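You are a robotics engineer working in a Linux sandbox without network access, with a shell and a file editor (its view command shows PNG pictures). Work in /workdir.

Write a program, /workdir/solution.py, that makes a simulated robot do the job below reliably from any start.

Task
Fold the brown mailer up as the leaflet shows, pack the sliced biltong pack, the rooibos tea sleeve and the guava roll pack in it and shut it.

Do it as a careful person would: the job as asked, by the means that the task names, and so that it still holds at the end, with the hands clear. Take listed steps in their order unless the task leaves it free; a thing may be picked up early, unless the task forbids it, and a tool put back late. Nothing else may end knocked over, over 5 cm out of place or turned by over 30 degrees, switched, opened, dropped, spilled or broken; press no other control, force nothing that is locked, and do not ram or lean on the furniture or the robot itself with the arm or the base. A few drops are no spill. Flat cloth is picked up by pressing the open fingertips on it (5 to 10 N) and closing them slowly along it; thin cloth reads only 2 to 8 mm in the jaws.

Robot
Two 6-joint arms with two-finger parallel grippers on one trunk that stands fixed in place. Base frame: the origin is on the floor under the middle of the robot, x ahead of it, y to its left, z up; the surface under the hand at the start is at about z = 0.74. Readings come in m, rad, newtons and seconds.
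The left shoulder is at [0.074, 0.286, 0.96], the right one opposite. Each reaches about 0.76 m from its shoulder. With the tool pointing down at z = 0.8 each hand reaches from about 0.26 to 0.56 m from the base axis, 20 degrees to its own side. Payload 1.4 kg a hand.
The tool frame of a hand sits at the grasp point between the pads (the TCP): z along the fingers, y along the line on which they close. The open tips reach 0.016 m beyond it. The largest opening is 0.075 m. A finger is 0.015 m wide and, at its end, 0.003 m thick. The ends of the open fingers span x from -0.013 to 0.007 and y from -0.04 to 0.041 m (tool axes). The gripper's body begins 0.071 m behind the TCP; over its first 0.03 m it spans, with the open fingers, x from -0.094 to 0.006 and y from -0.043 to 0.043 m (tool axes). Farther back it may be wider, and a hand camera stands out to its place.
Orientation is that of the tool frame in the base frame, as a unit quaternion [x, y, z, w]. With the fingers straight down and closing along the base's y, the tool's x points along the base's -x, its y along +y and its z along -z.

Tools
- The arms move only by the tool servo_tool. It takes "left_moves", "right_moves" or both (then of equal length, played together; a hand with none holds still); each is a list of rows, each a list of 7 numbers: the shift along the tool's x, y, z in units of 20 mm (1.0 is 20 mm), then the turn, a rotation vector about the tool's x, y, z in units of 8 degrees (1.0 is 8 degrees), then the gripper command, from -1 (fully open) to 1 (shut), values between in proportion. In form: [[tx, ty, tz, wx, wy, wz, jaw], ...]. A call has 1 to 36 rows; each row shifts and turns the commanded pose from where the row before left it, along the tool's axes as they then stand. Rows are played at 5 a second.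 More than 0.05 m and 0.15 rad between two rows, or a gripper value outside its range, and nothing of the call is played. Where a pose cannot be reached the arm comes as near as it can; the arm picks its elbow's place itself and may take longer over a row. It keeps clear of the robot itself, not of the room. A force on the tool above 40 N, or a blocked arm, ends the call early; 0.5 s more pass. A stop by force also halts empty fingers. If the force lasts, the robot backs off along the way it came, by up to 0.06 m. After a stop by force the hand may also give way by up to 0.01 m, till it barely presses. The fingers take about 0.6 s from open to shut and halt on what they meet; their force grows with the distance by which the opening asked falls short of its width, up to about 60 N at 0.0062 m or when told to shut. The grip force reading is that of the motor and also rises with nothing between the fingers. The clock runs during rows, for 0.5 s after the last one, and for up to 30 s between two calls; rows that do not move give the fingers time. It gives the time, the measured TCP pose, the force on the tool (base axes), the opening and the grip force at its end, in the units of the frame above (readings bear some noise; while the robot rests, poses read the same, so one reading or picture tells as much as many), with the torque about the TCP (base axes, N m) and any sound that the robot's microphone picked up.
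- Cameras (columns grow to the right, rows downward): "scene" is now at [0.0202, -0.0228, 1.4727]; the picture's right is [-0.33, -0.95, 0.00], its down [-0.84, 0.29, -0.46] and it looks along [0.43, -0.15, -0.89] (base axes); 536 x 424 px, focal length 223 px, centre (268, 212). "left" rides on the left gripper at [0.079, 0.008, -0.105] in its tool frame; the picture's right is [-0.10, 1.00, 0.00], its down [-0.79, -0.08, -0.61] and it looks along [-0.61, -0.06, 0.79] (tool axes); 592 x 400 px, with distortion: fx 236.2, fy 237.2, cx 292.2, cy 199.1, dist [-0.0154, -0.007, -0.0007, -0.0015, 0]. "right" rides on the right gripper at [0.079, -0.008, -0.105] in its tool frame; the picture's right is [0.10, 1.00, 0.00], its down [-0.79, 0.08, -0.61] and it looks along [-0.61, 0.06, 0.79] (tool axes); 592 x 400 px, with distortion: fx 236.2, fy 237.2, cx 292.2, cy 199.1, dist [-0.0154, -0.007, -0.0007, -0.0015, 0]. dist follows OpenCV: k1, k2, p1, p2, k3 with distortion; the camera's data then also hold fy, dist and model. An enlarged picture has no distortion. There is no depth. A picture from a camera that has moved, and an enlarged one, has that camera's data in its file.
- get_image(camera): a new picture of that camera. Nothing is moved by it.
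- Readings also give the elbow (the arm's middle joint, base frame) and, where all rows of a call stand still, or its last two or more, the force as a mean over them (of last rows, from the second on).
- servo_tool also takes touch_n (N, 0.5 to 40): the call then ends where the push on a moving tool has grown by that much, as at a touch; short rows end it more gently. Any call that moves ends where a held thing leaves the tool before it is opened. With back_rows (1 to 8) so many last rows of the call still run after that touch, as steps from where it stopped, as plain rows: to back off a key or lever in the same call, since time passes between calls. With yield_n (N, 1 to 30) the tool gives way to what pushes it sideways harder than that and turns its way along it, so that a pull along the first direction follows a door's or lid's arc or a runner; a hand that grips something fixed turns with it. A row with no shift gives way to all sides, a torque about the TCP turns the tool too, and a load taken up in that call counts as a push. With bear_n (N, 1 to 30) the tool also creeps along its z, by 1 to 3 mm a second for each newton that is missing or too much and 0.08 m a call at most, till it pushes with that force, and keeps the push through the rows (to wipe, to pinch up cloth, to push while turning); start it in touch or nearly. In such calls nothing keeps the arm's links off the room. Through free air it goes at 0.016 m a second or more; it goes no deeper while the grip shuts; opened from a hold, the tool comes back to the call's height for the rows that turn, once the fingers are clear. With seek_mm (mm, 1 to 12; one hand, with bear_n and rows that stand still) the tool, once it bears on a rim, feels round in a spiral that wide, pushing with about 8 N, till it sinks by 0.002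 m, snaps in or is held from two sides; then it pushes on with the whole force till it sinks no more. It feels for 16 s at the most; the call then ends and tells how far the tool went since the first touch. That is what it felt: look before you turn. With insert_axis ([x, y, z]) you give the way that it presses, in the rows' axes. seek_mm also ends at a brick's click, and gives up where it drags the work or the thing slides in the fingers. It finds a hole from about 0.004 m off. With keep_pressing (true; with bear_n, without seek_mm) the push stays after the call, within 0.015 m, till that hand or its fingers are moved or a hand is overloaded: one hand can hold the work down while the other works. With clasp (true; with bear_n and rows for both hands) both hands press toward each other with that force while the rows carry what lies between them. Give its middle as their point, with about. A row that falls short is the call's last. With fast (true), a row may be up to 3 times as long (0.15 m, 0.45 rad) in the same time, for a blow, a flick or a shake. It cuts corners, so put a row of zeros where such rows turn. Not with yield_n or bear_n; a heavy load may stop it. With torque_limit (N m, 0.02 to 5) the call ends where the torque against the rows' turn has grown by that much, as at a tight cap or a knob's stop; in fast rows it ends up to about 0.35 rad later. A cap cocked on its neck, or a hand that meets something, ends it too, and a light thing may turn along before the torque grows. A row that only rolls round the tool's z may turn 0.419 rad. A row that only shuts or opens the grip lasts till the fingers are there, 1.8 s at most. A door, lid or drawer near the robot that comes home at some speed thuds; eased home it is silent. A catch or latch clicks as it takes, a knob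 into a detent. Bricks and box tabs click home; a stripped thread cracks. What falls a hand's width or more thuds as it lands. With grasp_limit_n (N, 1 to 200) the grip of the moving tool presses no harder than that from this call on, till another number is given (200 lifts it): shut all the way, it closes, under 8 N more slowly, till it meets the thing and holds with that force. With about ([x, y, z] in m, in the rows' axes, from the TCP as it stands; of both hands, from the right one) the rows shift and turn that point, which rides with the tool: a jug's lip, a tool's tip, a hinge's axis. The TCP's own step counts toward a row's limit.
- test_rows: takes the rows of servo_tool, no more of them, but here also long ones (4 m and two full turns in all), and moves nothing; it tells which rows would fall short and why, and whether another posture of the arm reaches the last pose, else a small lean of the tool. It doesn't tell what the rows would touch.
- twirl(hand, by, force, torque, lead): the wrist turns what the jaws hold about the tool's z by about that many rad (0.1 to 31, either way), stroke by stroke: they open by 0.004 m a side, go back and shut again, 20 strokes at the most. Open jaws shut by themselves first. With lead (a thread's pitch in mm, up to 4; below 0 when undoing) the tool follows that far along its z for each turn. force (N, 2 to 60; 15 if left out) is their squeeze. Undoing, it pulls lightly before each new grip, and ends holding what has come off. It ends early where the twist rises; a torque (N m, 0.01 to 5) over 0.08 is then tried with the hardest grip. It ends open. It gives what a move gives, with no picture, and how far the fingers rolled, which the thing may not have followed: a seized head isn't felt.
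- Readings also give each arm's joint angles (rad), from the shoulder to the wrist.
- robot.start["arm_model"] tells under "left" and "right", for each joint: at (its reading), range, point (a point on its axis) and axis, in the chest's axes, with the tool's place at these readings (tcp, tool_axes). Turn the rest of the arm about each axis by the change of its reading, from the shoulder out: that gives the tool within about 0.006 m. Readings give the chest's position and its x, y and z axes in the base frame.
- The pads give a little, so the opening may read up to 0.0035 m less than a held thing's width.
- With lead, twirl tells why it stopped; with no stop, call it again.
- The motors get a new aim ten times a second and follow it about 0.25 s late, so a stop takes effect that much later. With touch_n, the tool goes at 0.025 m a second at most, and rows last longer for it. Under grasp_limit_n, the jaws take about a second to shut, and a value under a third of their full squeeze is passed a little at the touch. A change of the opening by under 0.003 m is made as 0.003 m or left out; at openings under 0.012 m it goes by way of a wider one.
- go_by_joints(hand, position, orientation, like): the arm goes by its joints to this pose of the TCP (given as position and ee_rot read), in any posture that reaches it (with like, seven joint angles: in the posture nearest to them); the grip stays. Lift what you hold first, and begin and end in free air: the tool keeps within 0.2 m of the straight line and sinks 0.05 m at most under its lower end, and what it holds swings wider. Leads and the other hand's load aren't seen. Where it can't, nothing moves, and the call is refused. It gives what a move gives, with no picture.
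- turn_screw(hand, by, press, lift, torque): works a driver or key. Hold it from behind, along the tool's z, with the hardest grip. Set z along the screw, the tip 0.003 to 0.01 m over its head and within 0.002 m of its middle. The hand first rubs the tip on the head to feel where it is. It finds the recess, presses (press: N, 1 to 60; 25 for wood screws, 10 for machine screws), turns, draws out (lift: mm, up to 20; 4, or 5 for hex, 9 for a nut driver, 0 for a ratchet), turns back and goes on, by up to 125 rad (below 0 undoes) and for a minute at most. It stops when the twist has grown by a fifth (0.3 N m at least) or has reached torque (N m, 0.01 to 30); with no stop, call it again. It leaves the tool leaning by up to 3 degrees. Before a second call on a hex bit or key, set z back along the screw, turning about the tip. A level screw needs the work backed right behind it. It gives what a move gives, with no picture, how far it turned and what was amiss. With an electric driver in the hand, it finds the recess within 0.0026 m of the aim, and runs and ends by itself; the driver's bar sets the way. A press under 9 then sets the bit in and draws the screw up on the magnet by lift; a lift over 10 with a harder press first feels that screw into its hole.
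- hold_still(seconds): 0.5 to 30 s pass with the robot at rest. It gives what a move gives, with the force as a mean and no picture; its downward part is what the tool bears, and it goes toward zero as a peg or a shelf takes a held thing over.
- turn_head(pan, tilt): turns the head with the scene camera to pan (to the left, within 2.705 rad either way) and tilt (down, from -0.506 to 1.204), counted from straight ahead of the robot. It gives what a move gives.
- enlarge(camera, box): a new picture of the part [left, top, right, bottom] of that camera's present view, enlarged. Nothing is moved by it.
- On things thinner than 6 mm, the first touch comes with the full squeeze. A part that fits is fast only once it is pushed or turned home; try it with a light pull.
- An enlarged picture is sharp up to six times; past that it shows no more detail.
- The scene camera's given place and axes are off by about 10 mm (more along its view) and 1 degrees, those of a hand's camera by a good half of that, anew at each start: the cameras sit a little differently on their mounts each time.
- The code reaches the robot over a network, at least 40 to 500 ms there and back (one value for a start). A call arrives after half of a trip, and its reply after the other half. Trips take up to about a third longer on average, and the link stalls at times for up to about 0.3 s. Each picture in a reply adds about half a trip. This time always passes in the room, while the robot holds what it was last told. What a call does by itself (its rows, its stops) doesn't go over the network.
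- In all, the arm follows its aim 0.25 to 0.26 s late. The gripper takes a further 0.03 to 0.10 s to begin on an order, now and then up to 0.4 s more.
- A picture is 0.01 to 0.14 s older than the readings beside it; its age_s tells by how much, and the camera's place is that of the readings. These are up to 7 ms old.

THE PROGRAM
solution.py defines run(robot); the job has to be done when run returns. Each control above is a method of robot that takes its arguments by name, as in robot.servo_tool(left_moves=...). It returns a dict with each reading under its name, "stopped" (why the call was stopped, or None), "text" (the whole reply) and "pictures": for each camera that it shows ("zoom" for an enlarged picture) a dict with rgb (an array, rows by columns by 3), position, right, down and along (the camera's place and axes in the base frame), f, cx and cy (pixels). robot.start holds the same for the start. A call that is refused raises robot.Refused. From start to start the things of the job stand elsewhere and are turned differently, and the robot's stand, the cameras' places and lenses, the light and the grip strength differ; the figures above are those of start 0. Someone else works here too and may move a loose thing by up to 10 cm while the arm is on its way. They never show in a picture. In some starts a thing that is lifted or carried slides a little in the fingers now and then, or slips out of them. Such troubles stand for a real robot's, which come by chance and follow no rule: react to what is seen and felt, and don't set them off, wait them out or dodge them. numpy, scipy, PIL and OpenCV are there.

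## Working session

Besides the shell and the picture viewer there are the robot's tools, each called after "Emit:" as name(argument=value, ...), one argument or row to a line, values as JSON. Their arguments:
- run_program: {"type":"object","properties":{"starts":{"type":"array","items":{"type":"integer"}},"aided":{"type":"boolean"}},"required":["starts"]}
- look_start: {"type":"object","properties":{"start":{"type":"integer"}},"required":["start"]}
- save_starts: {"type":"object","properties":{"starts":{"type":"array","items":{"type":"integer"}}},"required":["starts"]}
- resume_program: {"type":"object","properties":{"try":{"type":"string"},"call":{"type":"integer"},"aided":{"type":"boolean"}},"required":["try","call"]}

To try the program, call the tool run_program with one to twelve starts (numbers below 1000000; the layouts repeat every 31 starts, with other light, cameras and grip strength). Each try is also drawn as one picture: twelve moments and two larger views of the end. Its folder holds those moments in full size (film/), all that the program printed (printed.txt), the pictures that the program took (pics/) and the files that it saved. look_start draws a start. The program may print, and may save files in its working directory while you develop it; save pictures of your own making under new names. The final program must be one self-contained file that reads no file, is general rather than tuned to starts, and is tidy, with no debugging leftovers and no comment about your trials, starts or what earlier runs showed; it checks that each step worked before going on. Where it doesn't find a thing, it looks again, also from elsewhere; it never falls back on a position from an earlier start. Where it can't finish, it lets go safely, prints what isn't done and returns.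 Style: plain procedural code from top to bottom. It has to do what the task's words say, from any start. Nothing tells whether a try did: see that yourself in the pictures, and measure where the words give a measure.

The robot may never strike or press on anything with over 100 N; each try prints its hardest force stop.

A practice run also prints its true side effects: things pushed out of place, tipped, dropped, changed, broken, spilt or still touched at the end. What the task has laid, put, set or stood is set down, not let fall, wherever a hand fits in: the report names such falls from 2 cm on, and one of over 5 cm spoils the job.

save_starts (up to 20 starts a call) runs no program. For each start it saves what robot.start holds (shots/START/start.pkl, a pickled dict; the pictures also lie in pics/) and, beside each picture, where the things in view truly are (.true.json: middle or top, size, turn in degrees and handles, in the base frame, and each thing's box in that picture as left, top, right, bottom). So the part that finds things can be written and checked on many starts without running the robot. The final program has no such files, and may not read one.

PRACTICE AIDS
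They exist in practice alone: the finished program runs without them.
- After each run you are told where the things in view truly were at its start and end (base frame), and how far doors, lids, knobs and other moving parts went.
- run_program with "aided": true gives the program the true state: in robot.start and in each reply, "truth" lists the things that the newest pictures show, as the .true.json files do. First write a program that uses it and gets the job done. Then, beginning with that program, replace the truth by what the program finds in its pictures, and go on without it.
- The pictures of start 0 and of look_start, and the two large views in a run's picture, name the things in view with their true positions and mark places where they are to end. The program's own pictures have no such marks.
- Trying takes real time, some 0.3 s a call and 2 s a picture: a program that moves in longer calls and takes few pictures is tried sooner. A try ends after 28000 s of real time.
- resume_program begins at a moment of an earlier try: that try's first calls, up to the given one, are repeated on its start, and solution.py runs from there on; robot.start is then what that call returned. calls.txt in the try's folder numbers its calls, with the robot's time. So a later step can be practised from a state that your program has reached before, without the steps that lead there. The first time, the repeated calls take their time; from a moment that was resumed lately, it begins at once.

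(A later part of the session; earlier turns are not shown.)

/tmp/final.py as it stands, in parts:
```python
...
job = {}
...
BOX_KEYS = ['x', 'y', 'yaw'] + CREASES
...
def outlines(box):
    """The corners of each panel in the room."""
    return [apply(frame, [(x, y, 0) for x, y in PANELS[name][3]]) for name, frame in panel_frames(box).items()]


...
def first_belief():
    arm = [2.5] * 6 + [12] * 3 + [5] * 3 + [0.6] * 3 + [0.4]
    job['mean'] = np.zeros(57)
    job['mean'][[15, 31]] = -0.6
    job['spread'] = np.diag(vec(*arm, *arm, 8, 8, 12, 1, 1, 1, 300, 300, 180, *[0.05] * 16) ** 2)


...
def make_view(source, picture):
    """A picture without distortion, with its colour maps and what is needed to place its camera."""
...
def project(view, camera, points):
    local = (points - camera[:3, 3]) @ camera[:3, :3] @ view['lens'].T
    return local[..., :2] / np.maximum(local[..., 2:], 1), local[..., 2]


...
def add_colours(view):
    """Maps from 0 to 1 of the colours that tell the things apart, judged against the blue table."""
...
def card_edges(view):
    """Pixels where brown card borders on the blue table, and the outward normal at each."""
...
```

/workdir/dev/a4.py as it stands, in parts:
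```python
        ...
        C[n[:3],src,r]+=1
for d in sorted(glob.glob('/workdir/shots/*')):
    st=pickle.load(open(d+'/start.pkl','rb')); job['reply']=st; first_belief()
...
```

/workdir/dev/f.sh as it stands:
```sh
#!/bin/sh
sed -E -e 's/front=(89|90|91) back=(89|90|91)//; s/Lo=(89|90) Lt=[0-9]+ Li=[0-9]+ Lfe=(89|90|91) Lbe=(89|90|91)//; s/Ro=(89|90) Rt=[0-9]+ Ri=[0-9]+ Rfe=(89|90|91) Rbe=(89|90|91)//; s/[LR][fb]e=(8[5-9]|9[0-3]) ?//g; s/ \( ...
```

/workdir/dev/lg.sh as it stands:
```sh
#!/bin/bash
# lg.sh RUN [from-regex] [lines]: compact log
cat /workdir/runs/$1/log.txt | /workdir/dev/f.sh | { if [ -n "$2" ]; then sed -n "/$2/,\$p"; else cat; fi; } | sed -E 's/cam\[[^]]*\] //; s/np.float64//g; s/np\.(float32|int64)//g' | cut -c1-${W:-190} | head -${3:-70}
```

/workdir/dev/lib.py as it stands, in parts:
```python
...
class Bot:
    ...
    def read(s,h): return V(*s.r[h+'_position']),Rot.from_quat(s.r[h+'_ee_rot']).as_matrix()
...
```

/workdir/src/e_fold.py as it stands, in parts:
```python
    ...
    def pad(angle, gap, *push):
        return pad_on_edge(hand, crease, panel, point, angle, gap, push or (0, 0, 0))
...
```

```bash
cd /workdir; for s in 2 4 5 6 7 8 9 10; do echo "$s: $(grep -a 'GIVE\|ALL DONE' runs/081_start$s/log.txt)"; done; echo; W=200 dev/lg.sh 081_start9 "" 40; echo ------; W=200 dev/lg.sh 081_start2 "checkpoint.*fold_sides" 30
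```

```text
2: GIVE UP the mailer does not look as it should
4: GIVE UP the front wall does not stay up
5: GIVE UP the right side could not be locked
6: GIVE UP the right side could not be locked
7: GIVE UP the front wall could not be lifted
8: ALL DONE
9: GIVE UP the hands could not be located in the pictures
10: ALL DONE

 find_box ((0.65092546), (306), (-126), 260)
 obs[4] s ok 445/899 box[-11.5 6.3 -2.1] 
 obs[6] l ok 695/901 box[-1.1 -3. -0.2] 
 obs[7] r ok 1141/1433 box[ 2.3 1.9 -0.1] 
 obs[9] l ok 601/878 box[-0.9 -0.1 0.1] 
 obs[10] r ok 721/816 box[-2.7 -0.5 0.1] 
 obs[12] l ok 585/885 box[ 0.1 -0.3 -0.1] 
 obs[13] r ok 740/1007 box[-0.3 0.3 0.2] 
 obs[15] l ok 643/777 box[0. 0.4 0.1] 
 obs[16] r ok 363/451 box[-0.2 -0.1 -0.1] 
 obs[18] l ok 662/1030 box[-0.3 0. -0. ] 
 obs[19] r ok 985/1197 box[-0. -0.2 0. ] 
 obs[21] l ok 551/672 box[-0.1 -0.5 0. ] 
 obs[22] r ok 769/862 box[-0.1 0.1 0. ] 
 calibrated 12 0.14661349759421696
 ERR cal [2.2 1.3 0.3] 
 find_box ((0.65314233), (306), (-126), 260)
 obs[25] s ok 448/841 box[-11.6 5.9 -2.1] 
 obs[27] l ok 732/923 box[-0.9 -2.6 -0.2] 
 obs[28] r ok 1156/1432 box[ 2.3 1.7 -0.1] 
 obs[30] l ok 579/847 box[-1.1 -0.1 0.1] 
 obs[31] r ok 734/826 box[-2.7 -0.5 0.1] 
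 obs[33] l ok 568/849 box[ 0.1 -0.3 -0.1] 
 obs[34] r ok 739/958 box[-0.1 0.4 0.2] 
 obs[36] l ok 667/793 box[0.2 0.5 0.1] 
 obs[37] r ok 375/461 box[-0.1 -0.2 -0. ] 
 obs[39] l ok 663/1029 box[-0.4 -0.1 -0. ] 
 obs[40] r ok 965/1189 box[-0.3 -0.1 0.1] 
 obs[42] l ok 556/672 box[-0.1 -0.6 0. ] 
 obs[43] r ok 776/869 box[-0.1 0. -0. ] 
 calibrated 12 0.1469115189723388
 ERR cal [2.4 1.2 0.4] 
 find_box ((0.64574534), (306), (-126), 260)
 obs[46] s ok 441/843 box[-11.6 6.1 -2.1] 
 obs[48] l ok 725/920 box[-1. -2.8 -0.2] 
 obs[49] r ok 1129/1405 box[ 2.4 1.7 -0.1] 
 obs[51] l ok 576/853 box[-1. -0.1 0. ] 
 obs[52] r ok 723/809 box[-2.9 -0.5 0.1] 
 obs[54] l ok 579/874 box[ 0.1 -0.3 -0.1] 
 obs[55] r ok 738/978 box[-0.2 0.3 0.2] 
------
```

```bash
cd /workdir; W=210 dev/lg.sh 081_start4 "checkpoint.*start_creases" 32; echo -----; W=210 dev/lg.sh 081_start7 "checkpoint.*start_creases" 34
```

```text
== checkpoint 101 start_creases t=213
[107] pinched (414,11,-91.9) Lt=12 Li=2 Rt=16 | l tip[-105.4 91.6 17.8] e[ 0.5 -0.7 -0.7] F[1.4 1.2 1.7] w2.0
[108] turned (414,11,-91.7) back=46 Lt=12 Li=2 Rt=16 | l tip[-104.2 68.2 40.4] e[ 1.2 0. -1.4] F[ 2. 4. -4.3] w2.0 | r tip[-3.8 13.3 3.6] e[ 1.5 -3.4 0.9] F[ 1.6 -0.6 18.9] w0.0
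[109] back (411,10,-92.3) back=20 Lt=12 Li=2 Rt=16 | l tip[-106. 83.6 29.4] e[ 1.4 -2.7 -1.7] F[-0.8 -2.4 0.7] w2.0 | r tip[11.2 -4. 53.3] e[-2.2 0.8 -0.4] F[-1.1 1. -0.1] w0.0
[110] carried (458,26,-91.1) back=19 Lt=12 Li=2 Rt=16 | l tip[-105.6 83.2 29.3] e[-0.1 -4.6 -1.6] F[-1.9 -4.2 -0.5] w2.0
[111] rest (461,26,-91.1) tilt(16, 18) back=16 Lt=12 Li=2 Rt=16 
[113] under (463,26,-91.1) tilt(16, 18) back=16 Lt=12 Li=2 Rt=16 | r tip[ 26.8 -123.4 9.7] e[ 3.4 0.2 -1.2] F[0.7 0.7 2.7] w0.0
[114] held (467,24,-88.3) front=20 back=15 Lt=12 Li=2 Rt=16 | l tip[-30.9 -23.9 2.1] e[ 0.9 2. -0.7] F[ 0.7 2.4 16.2] w0.0 | r tip[ 21.5 -126.9 10.1] e[ 6.1 1.7 -0.7] F[ 1.7 -2.5 -3.5] w0.0
[115] stage 1 (467,24,-88.3) front=36 back=15 Lt=12 Li=2 Rt=16 | l tip[-31. -24.3 2.1] e[ 0.8 1.7 -0.7] F[ 0.6 2.7 15.8] w0.0 | r tip[ 16.3 -134.2 28.2] e[ 1.3 -0.5 1.4] F[-0.5 0.7 0.7] w0.0
 look [-16] card 747 bare 0.011
 obs[116] s ok 1068/1539 box[3.5 0.2 2. ] front=34 back=14 Lt=12 Li=3 Rt=15 Ri=3
 ERR [-8.5 6.2 0.3] 
[118] stage 2 (467,25,-88.3) front=118 back=14 Lt=12 Li=2 Rt=16 | l tip[-32.9 24.2 2. ] e[-2.1 -8.9 -0.7] F[-1.7 0.9 19.1] w0.0 | r tip[ 37.4 -67.5 4.4] e[ 16.5 -43.7 -26.4] F[-0.4 -4.2 18. ] w0.0
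[121] front (471,23,-86.2) front=70 back=14 Lt=12 Li=2 Rt=16 
 look [-58, 6] card 365 bare 0.024
 obs[123] s ok 737/1169 box[ 4.1 -1.1 2.2] front=61 Lt=12 Li=3 Lfe=-1 Rt=15 Ri=3 Rfe=-1
 obs[123] r BAD 205/532 box[ 0.2 -0.1 -0. ] Lt=12 Li=3 Rt=15 Ri=3
 ERR [-8.3 6. 0.4] front:61/70
[126] stage 2 (471,22,-85.8) front=70 back=13 Lt=12 Li=2 Rt=16 | l tip[-33.2 29.4 11.1] e[-0.6 -4.5 8.3] F[-1.4 0. 0.4] w0.0 | r tip[ 27.2 -63.2 7.2] e[ 8.9 -40.2 -23.6] F[ 2.1 -2.3 2.5] w0.0
[129] front (471,22,-85.8) tilt(1, 2) front=70 back=13 Lt=12 Li=2 Rt=16 
 look [-37, 17] card 396 bare 0.003
 obs[131] s ok 714/1210 box[ 0.1 -0.5 0.4] front=61 Lt=13 Li=3 Lfe=-1 Rt=15 Ri=3 Rfe=-1
 obs[131] r BAD 136/582 box[ 0.3 0. -0. ] Lt=13 Li=3 Rt=15 Ri=3
 ERR [-8.2 6.5 0.4] front:61/70
[134] stage 2 (470,22,-85.5) front=70 back=13 Lt=12 Li=2 Rt=16 | l tip[-32.4 29.5 10.3] e[-0.3 -5.5 7.5] F[-0.4 -0.9 0.4] w0.0 | r tip[ 29.1 -64.3 7.7] e[ 10.3 -42.3 -23.2] F[ 1.1 -2.4 1. ] w0.0
[137] front (470,22,-85.5) front=70 back=13 Lt=12 Li=2 Rt=16 
 look [-15, 30] card 412 bare 0.002
 obs[139] s ok 748/1167 box[-2.2 -0.5 0.1] front=61 Lt=13 Li=2 Lfe=-1 Rt=15 Ri=3 Rfe=-1
 obs[139] r BAD 207/565 box[ 0.2 -0.2 -0. ] Lt=13 Li=2 Rt=15 Ri=3
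 ERR [-9.3 6.1 0.1] front:61/70
[142] stage 2 (468,21,-85.5) front=70 back=13 Lt=12 Li=2 Rt=16 | l tip[-32.6 30.6 11.8] e[ 0.1 -4.4 8.9] F[-1.3 -1.4 1.5] w0.0 | r tip[ 27.2 -63.8 7.2] e[ 8.9 -41.8 -23.6] F[ 0.5 -2.9 0. ] w0.0
[145] front (468,21,-85.3) tilt(2, 3) front=70 back=13 Lt=12 Li=2 Rt=16 
-----
== checkpoint 104 start_creases t=178
[110] pinched (396,12,-91.6) Lt=12 Li=4 Rt=14 | l tip[-102.3 96.8 18.2] e[ 0.2 -1.6 -0.2] F[-0.7 -1.5 2.5] w2.2
[111] turned (396,13,-91.6) back=46 Lt=12 Li=4 Rt=14 | l tip[-101.4 72.7 39.8] e[-0. -1.2 -1.9] F[ 0.6 1.6 -0.8] w2.2 | r tip[ 1.7 17.3 3.9] e[ 2.7 -5.2 1.2] F[ 4. -3.4 20.8] w0.0
[112] back (393,11,-91.9) back=20 Lt=12 Li=4 Rt=14 | l tip[-103.1 89. 29.8] e[ 0.8 -3.5 -1.2] F[-0.6 -1. 0.4] w2.2 | r tip[16.1 -0.6 53.5] e[-0.6 -1.5 -0.2] F[-1.1 1.8 -0.9] w0.0
[113] carried (448,29,-91.9) back=19 Lt=12 Li=4 Rt=14 | l tip[-102.9 88.8 28.9] e[ 1.3 -7.4 -2. ] F[-1.5 -4.6 0.8] w2.2
[114] rest (448,29,-91.9) back=19 Lt=12 Li=4 Rt=14 
[116] under (448,29,-91.9) back=19 Lt=12 Li=4 Rt=14 | r tip[ 30.6 -109.2 11.4] e[ 2.9 -1. 0.4] F[-1.2 0.8 0.1] w0.0
[117] held (448,29,-91.9) back=19 Lt=12 Li=4 Rt=14 | l tip[-27.9 -13.4 1.8] e[-2. -4.3 -1. ] F[-0.4 2.9 15.9] w0.0 | r tip[ 27.4 -97.5 19.8] e[-0.3 10.1 8.4] F[ 0.3 0.1 -0.7] w0.0
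[118] stage 1 (448,29,-91.9) back=19 Lt=12 Li=4 Rt=14 | l tip[-27.8 -13.5 1.8] e[-1.9 -4.4 -1. ] F[-1.2 2.8 16.4] w0.0 | r tip[ 28.1 -112.5 27.9] e[0.3 1. 1.1] F[-0.6 0.6 1.8] w0.0
 look [33] card 745 bare 0.021
 obs[119] s ok 821/1154 box[-7.3 0.6 -1.7] front=-2 back=18 Lt=13 Li=3 Rt=13 Ri=3
 ERR [-0.3 1.6 0.2] 
 settle [ 3. 1.3 -0.1 0.1 0.1 0.1]
 settle [ 2.2 -1.2 1.7 -0.1 -0.3 -0. ]
[128] pinched (447,29,-91.9) back=19 Lt=12 Li=4 Rt=14 Ri=2 | l tip[-101.9 92.2 29.9] e[ 0.3 -1.8 -0.2] F[-0.6 -2.6 0.5] w2.2
[129] turned (447,29,-91.9) back=46 Lt=12 Li=4 Rt=14 Ri=2 | l tip[-101.3 73.5 39.9] e[ 0.6 -0.8 0.8] F[1.9 1.8 1.6] w2.2 | r tip[-0.3 21.2 4.2] e[ 1.2 -4.3 1.5] F[ 1. -1.2 17.1] w0.0
[130] back (441,26,-91.9) back=19 Lt=12 Li=4 Rt=14 Ri=2 | l tip[-102.4 90.3 30.4] e[ 2.5 -4.9 0.6] F[-0.9 -3.3 0.4] w2.2 | r tip[13. 6.4 55.5] e[-2. -0.5 1.7] F[-1.2 1.8 -0.3] w0.0
[131] carried (447,27,-90.9) back=19 Lt=12 Li=4 Rt=14 Ri=2 | l tip[-102.9 89.6 30.7] e[ 1.5 -5.9 0.9] F[-1.6 -4.7 0.4] w2.2
[132] rest (447,27,-90.7) back=19 Lt=12 Li=4 Rt=14 Ri=2 
[134] under (447,27,-90.7) back=19 Lt=12 Li=4 Rt=14 Ri=2 | r tip[ 24.3 -109.7 11.1] e[ 1. -1.9 0.2] F[0.5 0.8 2.1] w0.0
[135] held (447,27,-90.7) back=19 Lt=12 Li=4 Rt=14 Ri=2 | l tip[-30. -12.3 2. ] e[-1.9 -4.9 -0.7] F[ 0.9 3.1 15.7] w0.0 | r tip[ 22.2 -95.5 20.5] e[-1. 11.6 9.1] F[ 0.1 -0.1 -0.3] w0.0
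[136] stage 1 (447,27,-90.7) back=19 Lt=12 Li=4 Rt=14 Ri=2 | l tip[-30.1 -12.5 1.9] e[-2. -5.1 -0.8] F[ 0.3 3.7 16.9] w0.0 | r tip[ 24.5 -113.3 27.4] e[ 1.2 -0.2 0.6] F[-0.1 1. 1.1] w0.0
 look [33] card 751 bare 0.019
 obs[137] s ok 823/1191 box[-7.1 -1. -0.4] front=-1 back=19 Lt=13 Li=3 Rt=14 Ri=2
 ERR [0.9 2. 0.3] 
 settle [ 6.5 -1.6 3.3 -0.2 -0.9 -0. ]
 settle [-2.2 0.4 -2.6 0.1 0.5 -0.1]
[146] pinched (447,27,-90.7) back=19 Lt=12 Li=4 Rt=14 Ri=2 | l tip[-102.3 89.7 29.6] e[-0.6 -3.6 0. ] F[-0.2 -1.5 1.6] w2.2
[147] turned (447,27,-90.7) back=46 Lt=12 Li=4 Rt=14 Ri=2 | l tip[-101.5 72. 38.7] e[ 0.8 -2.2 -0.3] F[0.8 2.7 0.4] w2.2 | r tip[ 1.5 21.2 4.3] e[ 3.5 -4.5 1.6] F[ 1.8 -1.1 18.3] w0.0
[148] back (441,24,-90.7) back=19 Lt=12 Li=4 Rt=14 Ri=2 | l tip[-103.1 89.2 30.3] e[ 2.1 -6. 0.6] F[-1.9 -3.6 0.4] w2.2 | r tip[13.7 8.3 54.2] e[-1. 1.2 0.5] F[-2.5 2.9 -1. ] w0.0
[149] carried (447,26,-90.5) back=20 Lt=12 Li=4 Rt=14 Ri=2 | l tip[-102.2 90.1 30.1] e[ 2.5 -5.9 0.3] F[-1.7 -5.5 -0.3] w2.2
[150] rest (447,26,-90.5) back=20 Lt=12 Li=4 Rt=14 Ri=2 
[152] under (447,26,-90.5) back=20 Lt=12 Li=4 Rt=14 Ri=2 | r tip[ 24.8 -109. 12.2] e[ 2.8 -1.1 1.3] F[-0. 0.8 1.7] w0.0
[153] held (447,26,-90.5) back=20 Lt=12 Li=4 Rt=14 Ri=2 | l tip[-30.2 -12.7 1.5] e[-1.2 -5.2 -1.2] F[ 0.5 1.3 15.4] w0.0 | r tip[ 21.1 -96.2 21.4] e[-1. 11. 10.] F[-0.1 -0.8 0. ] w0.0
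```

```bash
cd /workdir; cat dev/f.sh; grep -a -n "^\[11[5-9]\]\|^  !\|^\[12[0-9]\]\|IK" runs/081_start4/log.txt | cut -c1-260 | tail -22; sed -n 118,128p runs/081_start4/calls.txt | cut -c1-220; cat dev/mont.py
```

```text
#!/bin/sh
sed -E -e 's/front=(89|90|91) back=(89|90|91)//; s/Lo=(89|90) Lt=[0-9]+ Li=[0-9]+ Lfe=(89|90|91) Lbe=(89|90|91)//; s/Ro=(89|90) Rt=[0-9]+ Ri=[0-9]+ Rfe=(89|90|91) Rbe=(89|90|91)//; s/[LR][fb]e=(8[5-9]|9[0-3]) ?//g; s/ \(the readings are from.*//; s/; the commanded pose is now.*//; s/biltong>rooibos:[0-9]* //; s/floor>biltong:[0-9]* //; s/rooibos>guava:[0-9]*//; s/  +/ /g' | grep -v '^ *$'
108:[115] stage 1 (467,24,-88.3) front=36 back=15 Lt=12 Li=2 Lbe=90 Rt=16 Rbe=91 | l tip[-31.  -24.3   2.1] e[ 0.8  1.7 -0.7] F[ 0.6  2.7 15.8] w0.0 | r tip[  16.3 -134.2   28.2] e[ 1.3 -0.5  1.4] F[-0.5  0.7  0.7] w0.0
112:[118] stage 2 (467,25,-88.3) front=118 back=14 Lt=12 Li=2 Lbe=90 Rt=16 Rbe=91 | l tip[-32.9  24.2   2. ] e[-2.1 -8.9 -0.7] F[-1.7  0.9 19.1] w0.0 | r tip[ 37.4 -67.5   4.4] e[ 16.5 -43.7 -26.4] F[-0.4 -4.2 18. ] w0.0
113:[121] front (471,23,-86.2) front=70 back=14 Lt=12 Li=2 Lbe=90 Rt=16 Rbe=91
118:[126] stage 2 (471,22,-85.8) front=70 back=13 Lt=12 Li=2 Lbe=90 Rt=16 Rbe=91 | l tip[-33.2  29.4  11.1] e[-0.6 -4.5  8.3] F[-1.4  0.   0.4] w0.0 | r tip[ 27.2 -63.2   7.2] e[  8.9 -40.2 -23.6] F[ 2.1 -2.3  2.5] w0.0
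119:[129] front (471,22,-85.8) tilt(1, 2) front=70 back=13 Lt=12 Li=2 Lbe=90 Rt=16 Rbe=91
118 258.4 s servo_tool
119 289.8 s hold_still
120 320.7 s hold_still
121 323.0 s servo_tool
122 323.5 s enlarge
123 324.1 s get_image
124 327.4 s servo_tool
125 329.0 s servo_tool
126 334.4 s servo_tool
127 365.4 s hold_still
128 396.3 s hold_still
import sys,glob
from PIL import Image, ImageDraw
# mont.py run cols scale idx...
run=sorted(glob.glob(f'/workdir/runs/{sys.argv[1]}*'))[-1]; cols=int(sys.argv[2]); sc=float(sys.argv[3])
fs=sorted(glob.glob(run+'/pics/*.png'))
if len(sys.argv)>4:
    sel=[]
    for a in sys.argv[4:]:
        if '-' in a:
            lo,hi=a.split('-'); sel+=[f for f in fs if int(lo)<=int(f.split('/')[-1].split('_')[0])<=int(hi)]
        else: sel+=[f for f in fs if int(f.split('/')[-1].split('_')[0])==int(a)]
    fs=sel
ims=[Image.open(f).convert('RGB') for f in fs]
w=int(max(i.width for i in ims)*sc); h=int(max(i.height for i in ims)*sc)
M=Image.new('RGB',(w*cols,h*((len(ims)+cols-1)//cols)))
for k,(f,i) in enumerate(zip(fs,ims)):
    i=i.resize((int(i.width*sc),int(i.height*sc)),Image.LANCZOS); ImageDraw.Draw(i).text((3,3),f.split('/')[-1][:-4],fill=(255,255,0))
    M.paste(i,(k%cols*w,k//cols*h))
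M.save('/workdir/pics/m.png'); print(M.size,len(ims))
```

```bash
cd /workdir; W=210 dev/lg.sh 081_start5 "checkpoint.*raise_back" 26; echo -----; W=210 dev/lg.sh 081_start6 "checkpoint.*raise_back" 26; echo ----; W=210 dev/lg.sh 081_start2 "tops" 26
```

```text
== checkpoint 185 raise_back_wall t=368
[188] raised (398,4,-90.0) lid=-12 Lt=11 Li=4 Lfe=94 Ro=75 Rt=49 Ri=16 Rfe=101 | r tip[105.7 -7.7 92.3] e[-1.3 0.1 -0.5] F[ 0.7 -1.2 1.1] w74.0
 ![189] stopped in row 14 (right hand): the held thing left the tool
[192] rolled (399,3,-90.0) lid=-12 Lt=11 Li=4 Lfe=94 | l tip[-95.9 33.9 27.9] e[ 1.9 -2.1 -1.9] F[-0.7 -1.3 13.1] w2.2 | r tip[95.4 -5.3 12.2] e[-2.4 -2.3 -0.7] F[-0.1 0.2 -1.6] w38.3
[193] squeezed (399,1,-90.6) tilt(1, 2) lid=-12 Lt=11 Li=4 Lfe=94 | r tip[103. -4. 14.3] e[ 0.5 -11.2 -2.1] F[-5.5 5.9 6.3] w8.3
 ![194] stopped in row 1 (left hand): the force on the tool passed its limit at 40 N
[199] slid (399,0,-89.2) lid=-12 Lt=11 Li=4 Lfe=94 Lw=-2 | r tip[106.1 -6.7 7.2] e[ 4.3 -11.9 -0.4] F[ 3.5 -3.4 29.2] w8.6
[200] loose (399,0,-89.2) lid=-12 Lt=11 Li=4 Lfe=94 Lw=-2 | r tip[104.3 -6.1 7.2] e[ 2.6 -11.3 -0.4] F[ 1.6 -3.1 30.2] w13.0
[203] slid (400,0,-89.2) lid=-12 Lt=11 Li=4 Lfe=94 Lw=-2 | r tip[106.4 -6.6 7.5] e[ 4.5 -10.8 -0.1] F[ 2. -3.4 27.7] w8.8
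[204] loose (400,0,-89.2) lid=-12 Lt=11 Li=4 Lfe=94 Lw=-2 | r tip[104.6 -7.1 7.2] e[ 2.9 -11.2 -0.5] F[ 1.4 -2. 28.1] w13.0
[207] slid (400,0,-88.9) lid=-12 Lt=11 Li=4 Lfe=94 Lw=-2 | r tip[105.1 -7. 7.9] e[ 3.2 -10.8 0.2] F[ 1.5 -3.2 27.7] w9.0
[208] loose (400,0,-88.9) lid=-12 Lt=11 Li=4 Lfe=94 Lw=-2 | r tip[104. -6.6 7.5] e[ 2.2 -10.3 -0.2] F[ 0.8 -1.6 27.7] w13.0
[209] backed off (401,-1,-88.7) lid=-11 Lt=11 Li=4 Lfe=94 Lw=-2 
 look [-418, -334, -148, -47, -92] card 710 bare 0.009
 obs[211] s ok 961/1237 box[ 2.3 -3.3 1.2] Lt=12 Li=3 Ro=50 Rt=48 Ri=48 Rfe=94
 obs[211] r ok 264/417 box[-0.1 0.1 -0. ] Lt=12 Li=3 Rt=46 Ri=50 Rfe=94
 ERR [-4.6 -4.1 -0.1] Ro:51/90 Rt:46/34 Ri:50/63 Rfe:94/90
[214] raised (401,0,-88.9) lid=-11 Lt=11 Li=4 Lfe=94 Lw=-2 Ro=59 Rt=37 Ri=69 Rfe=96 | r tip[ 94.8 -10.9 50.8] e[ 4.8 -2.1 -5.7] F[ 0.7 -1.6 0.5] w74.5
[215] rolled (403,-1,-88.1) lid=-11 Lt=11 Li=4 Lfe=94 Lw=-3 Ro=60 Rt=29 Ri=87 Rfe=117 Rbe=111 | l tip[-97.5 33.8 27.4] e[ 3. -1.7 -2.4] F[ 0.9 -3.1 14.9] w2.2 | r tip[107.2 -1.6 25.3] e[ 9.5 4.3 12.2] F[ 2. -1.
[216] backed off (401,-16,-88.3) tilt(4, 7) lid=-11 Lo=4 Lt=11 Li=4 Lfe=94 Lw=-3 Ro=60 Rt=23 Ri=60 Rfe=117 Rbe=111
 look [-386, -298, -110, -7, -83] card 682 bare 0.029
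 obs[218] s ok 630/1244 box[ 3.8 -8. 1.3] Lt=12 Li=3 Ro=40 Rt=48 Ri=53 Rfe=94
 obs[218] r BAD 158/399 box[-0.3 0.1 -0.1] Lt=12 Li=3 Rt=47 Ri=53 Rfe=94
 ERR [-0.8 2.8 0.8] Ro:40/60 Rt:48/23 Ri:53/60 Rfe:94/117 Rbe:87/111
[221] raised (404,-10,-87.0) tilt(1, 2) lid=-11 Lt=11 Li=4 Lfe=94 Lw=-5 Ro=59 Rt=36 Ri=68 Rfe=102 | r tip[93.5 -7.2 51.9] e[ 4.7 1.6 -2. ] F[0.2 0.4 0. ] w74.2
[222] rolled (406,-5,-86.7) lid=-11 Lt=11 Li=4 Lfe=94 Lw=-4 Ro=58 Rt=30 Ri=88 Rfe=118 Rbe=116 | l tip[-98.7 33.4 27.4] e[ 5.1 -1.7 -2.5] F[ 1.2 -0.8 13.9] w2.2 | r tip[109.1 -1. 26.1] e[ 7.6 4.5 13. ] F[ 3.3 -3
-----
== checkpoint 190 raise_back_wall t=464
[193] raised (397,2,-91.0) lid=-11 Lt=13 Lfe=96 Lw=-2 Ro=74 Rt=49 Ri=15 Rfe=102 | r tip[106.4 -3.7 92.3] e[ 0.7 0.3 -0.5] F[ 1.5 -2.9 1. ] w73.8
[194] rolled (413,11,-87.0) front=92 back=90 lid=-11 Lt=13 Lfe=96 Lw=-2 Ro=88 Ri=123 Rfe=108 | l tip[-93.5 30.5 28.5] e[-4.7 4.2 -1.5] F[-0.7 1.8 9.6] w2.1 | r tip[89. -6.8 55.3] e[-15.5 13.9 41.8] F[ 4.6 -11.3
[195] backed off (413,11,-86.5) lid=-10 Lt=13 Lfe=96 Lw=-3 Ro=88 Rt=27 Ri=66 Rfe=108 
 look [-442, -363, -176, -76, -44] card 396 bare 0.136
 find_box ((0.56069493), (414), (6), (-85.39277431459118))
 obs[198] s ok 406/622 box[-4.8 1.4 -1.2] Lt=12 Li=3 Ro=46 Rt=46 Ri=47 
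 look [-362, -287, -118, -40, -101] card 431 bare 0.006
 obs[200] s ok 656/1240 box[ 0.3 -0.2 -0.1] Lt=12 Li=3 Ro=45 Rt=46 Ri=50 
 obs[200] r ok 190/369 box[-0.1 0.1 -0. ] Lt=12 Li=3 Rt=45 Ri=51 
 ERR [-3.6 -3.7 -0.2] Ro:45/88 Rt:45/27 Ri:51/66 Rfe:93/108
[203] raised (413,11,-86.7) lid=-10 Lt=13 Lfe=96 Lw=-3 Ro=57 Rt=33 Ri=77 | r tip[96.6 -9.8 49.4] e[ 8.1 -2. -6.9] F[ 1.7 -1.9 -0.1] w74.2
[204] rolled (421,28,-85.8) front=89 back=92 lid=-10 Lt=13 Lfe=96 Lw=-2 Ro=68 Rt=2 Ri=113 Rfe=155 Rbe=162 | l tip[-90.8 30.6 28.2] e[-18.2 11.3 -1.9] F[-4.6 4.4 9.2] w2.4 | r tip[91.6 -7.8 42.2] e[-18.4 5.3 29.
[205] backed off (413,-4,-86.8) tilt(2, 5) lid=-10 Lo=2 Lt=13 Lfe=96 Lw=-4 Ro=68 Rt=18 Ri=66 Rfe=155 Rbe=162
 look [-302, -220, -29, 20, -71] card 422 bare 0.080
 obs[207] s ok 783/1436 box[ 3.2 -11.8 0.6] Lt=12 Li=3 Ro=45 Rt=33 Ri=24 
 obs[207] r ok 263/498 box[-0.4 0.3 -0.1] Lt=12 Li=3 Rt=34 Ri=20 
 ERR [-0.8 -0.2 0.6] Ro:46/68 Rt:34/18 Ri:20/66 Rfe:93/155 Rbe:89/162
[210] raised (412,-3,-87.0) tilt(2, 4) lid=-10 Lo=2 Lt=13 Lfe=96 Lw=-4 Ro=65 Rt=28 Ri=69 Rfe=102 | r tip[98.4 -7.7 78.3] e[ 4.2 -5.1 -6.3] F[1.1 0.1 1.3] w74.2
[211] rolled (427,31,-84.0) lid=-10 Lt=13 Lfe=96 Lw=-2 Ro=74 Rt=-4 Ri=119 Rfe=119 Rbe=109 | l tip[-91. 29.3 27.9] e[-21.3 14. -2.2] F[-6.4 5.4 10.4] w2.4 | r tip[ 93.4 -14.2 58.1] e[-29.3 6.1 44.9] F[19. -8.9 2
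[212] backed off (418,1,-84.0) tilt(1, 2) front=92 back=91 lid=-10 Lo=2 Lt=13 Lfe=96 Lbe=84 Lw=-5 Ro=74 Rt=9 Ri=68 Rfe=119 Rbe=109
 look [-392, -316, -130, -34, -69] card 397 bare 0.056
 obs[214] s ok 785/1387 box[4.1 3.3 2.2] Lt=11 Li=3 Ro=42 Rt=39 Ri=46 
 obs[214] r ok 278/478 box[-0.2 0.2 -0. ] Lt=11 Li=3 Rt=35 Ri=49 
 ERR [-1.9 -2.7 -0. ] Lbe:89/84 Lw:-0/-5 Ro:43/74 Rt:35/9 Ri:49/68 Rfe:93/119 Rbe:89/109
[217] raised (417,2,-84.4) tilt(1, 2) front=92 back=91 lid=-10 Lt=13 Lfe=96 Lbe=84 Lw=-5 Ro=61 Rt=26 Ri=83 Rfe=102 | r tip[ 93.4 -11.6 55.9] e[ 6.7 -6.7 -7.8] F[ 1.9 -2. 0.8] w73.8
----
[201] tops (404,-10,-89.0) lid=-2 | l tip[-107.3 -23.1 76.9] e[-0.6 -3. 0.9] F[-0.1 -1.1 19.7] w0.0 | r tip[ 87.9 -26.3 74.3] e[-0.2 -6.2 -1.5] F[-0.6 -1.8 19.5] w0.0
[202] free (404,-10,-89.0) lid=-2 | l tip[-278.7 -48.9 129.3] e[ 0.6 -0.7 -0.7] F[-0.3 -3.5 -0.6] w0.0 | r tip[259.1 -50.7 129.2] e[-1.7 -2.9 -0.8] F[-0.9 -3.9 -1.1] w0.0
 look [-114, -88] card 102 bare 0.171
 find_box ((0.45035014), (390), (-6), (-88.96920201354975))
 obs[206] s BAD 205/521 box[ 7.1 3.5 -0.5] 
 look [-76, -110] card 99 bare 0.188
 find_box ((0.4447709), (390), (0), (-88.96920201354976))
 obs[210] s BAD 201/511 box[ 7.2 -2.5 -0.4] 
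 look [-114, -74] card 100 bare 0.184
 find_box ((0.44875702), (396), (-6), (-88.96920201354976))
 obs[214] s BAD 198/515 box[ 1.5 3.5 -0.4] 
GIVE UP the mailer does not look as it should
[214] gave up (404,-10,-89.0) 
[216] end (404,-10,-89.0) 
 sli[-441.8 128.7 8. ] -1/0 roo[387.3 128.3 9. ] -12/0 gua[376.2 5.4 8. ] 63/0
```

```bash
cd /workdir; cat > dev/pv.py <<'E'
import sys,pickle,cv2,numpy as np,glob
exec(open('/workdir/dev/lib.py').read()) if False else None
src=''.join(open(f).read() for f in sorted(glob.glob('/workdir/src/[a-y]*_*.py'), key=lambda f:f.encode())); exec(src)
D=print
def load(run,n,tag='obs'):
    d=pickle.load(open(f'/workdir/runs/{run}/{tag}{n:03d}.pkl','rb')); v=d['view']; job['mean']=d['mean']; job['spread']=d.get('spread')
    smooth=cv2.GaussianBlur(v['rgb'].astype(np.float32),(0,0),0.8); log=np.log(smooth+6)
    v.update({'light': smooth.mean(2),'warm': log[..., 0] - log[..., 2], 'green': 2 * log[..., 1] - log[..., 0] - log[..., 2],'red over blue': smooth[..., 0] - smooth[..., 2]})
    add_colours(v); v['edges']=card_edges(v); v['tbox']=d.get('tbox'); return v
def show(v):
    m=(np.dstack([v['card'],v['card']*0.6,v['blue']])*255).astype(np.uint8)
    for u,w in v['edges'][0]: m[int(w+.5),int(u+.5)]=(0,255,0)
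    return np.vstack([v['rgb'],m])
def save(ims):
    h=max(i.shape[0] for i in ims); cv2.imwrite('/workdir/pics/m.png',np.hstack([np.pad(i,((0,h-i.shape[0]),(0,0),(0,0))) for i in ims])[...,::-1])
if __name__=='__main__':
    save([show(load(a.split(':')[0],int(a.split(':')[1]))) for a in sys.argv[1:]])
E
python dev/pv.py 081_start9:25 081_start2:210 081_start7:119
```

```text
(no output)
```

View /workdir/pics/m.png

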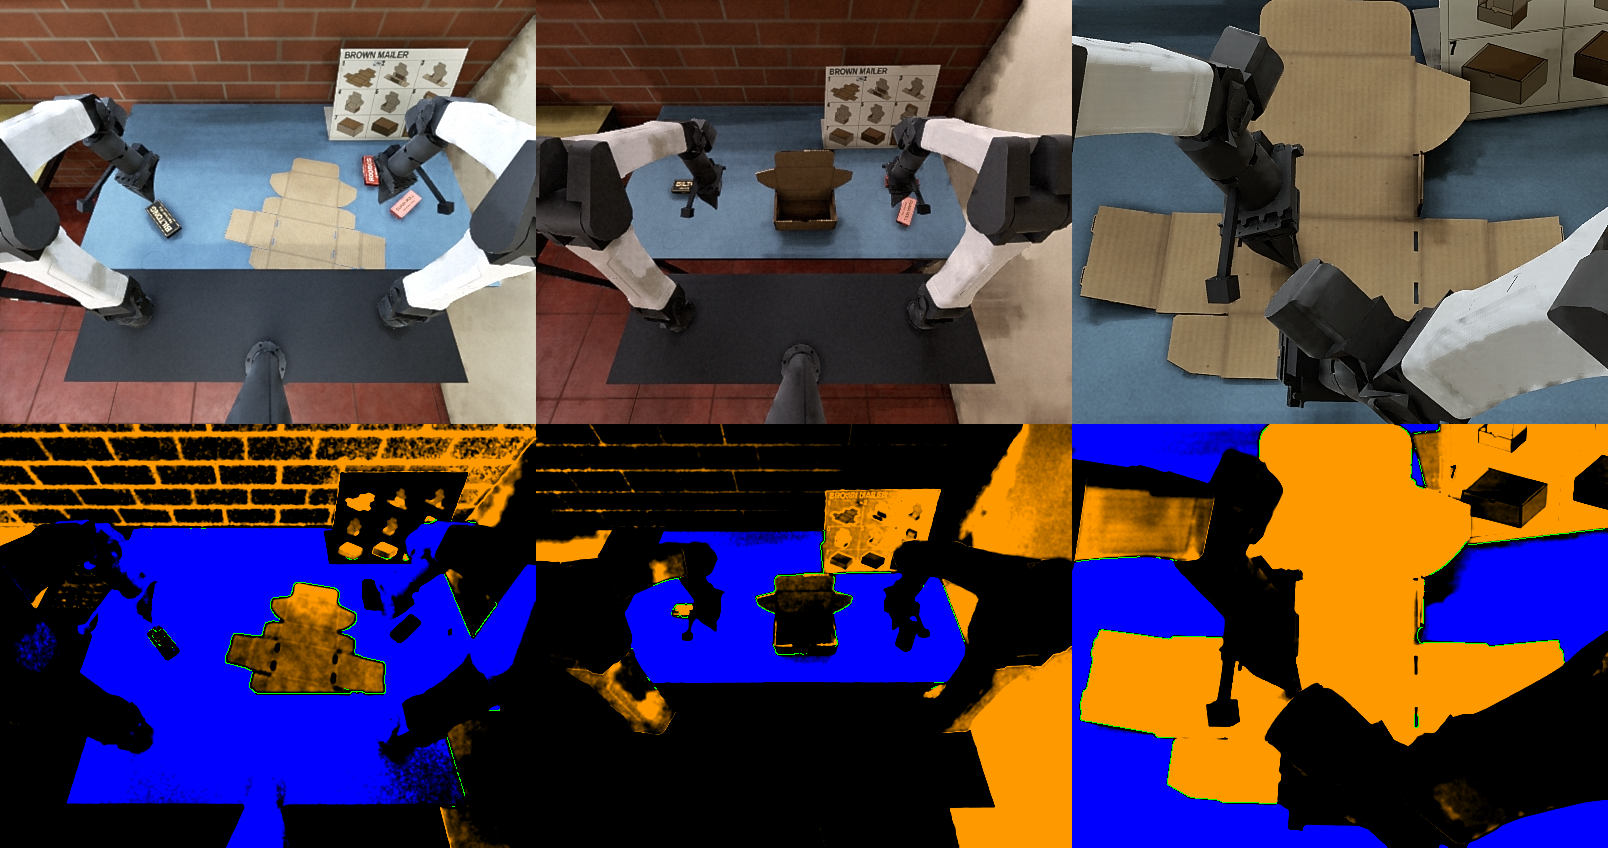

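```bash
cd /workdir; ls shots | tr '\n' ' '; cat > /tmp/leaf.py <<'E'
exec(open('/workdir/dev/pv.py').read().split("if __name__")[0])
import os
first_belief(); ims=[]; seenl=set()
for s in sorted(map(int,os.listdir('/workdir/shots'))):
    if s%31 in seenl: continue
    st=pickle.load(open(f'/workdir/shots/{s}/start.pkl','rb')); p=st['pictures']['scene']; seenl.add(s%31)
    v=make_view('scene',p)
    X,Y=np.meshgrid(np.arange(860,560,-2.),np.arange(120,-280,-2.),indexing='ij')
    px=project(v,v['given'],np.dstack([X,Y,0*X]))[0].astype(np.float32)
    im=cv2.remap(v['rgb'],px[...,0],px[...,1],cv2.INTER_LINEAR); im=np.clip(im*(130/np.median(im)),0,255).astype(np.uint8)
    for c in outlines({**{k:0 for k in BOX_KEYS},'x':455,'y':30,'yaw':-90}): cv2.polylines(im,[np.c_[(120-c[:,1])/2,(860-c[:,0])/2].astype(np.int32)],True,(255,255,0))
    cv2.putText(im,str(s%31),(2,14),0,0.5,(0,255,0),1); ims.append((s%31,im))
ims=[i for _,i in sorted(ims,key=lambda t:t[0])]
while len(ims)%8: ims.append(ims[0]*0)
cv2.imwrite('/workdir/pics/m.png',np.vstack([np.hstack(ims[i:i+8]) for i in range(0,len(ims),8)])[...,::-1])
E
python /tmp/leaf.py
```

```text
0 1 10 100 101 102 103 104 105 106 107 108 109 11 110 111 112 113 114 115 116 117 118 119 12 13 14 15 16 17 18 19 2 20 21 22 23 24 25 26 27 28 29 3 30 4 5 6 7 8 9 
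```

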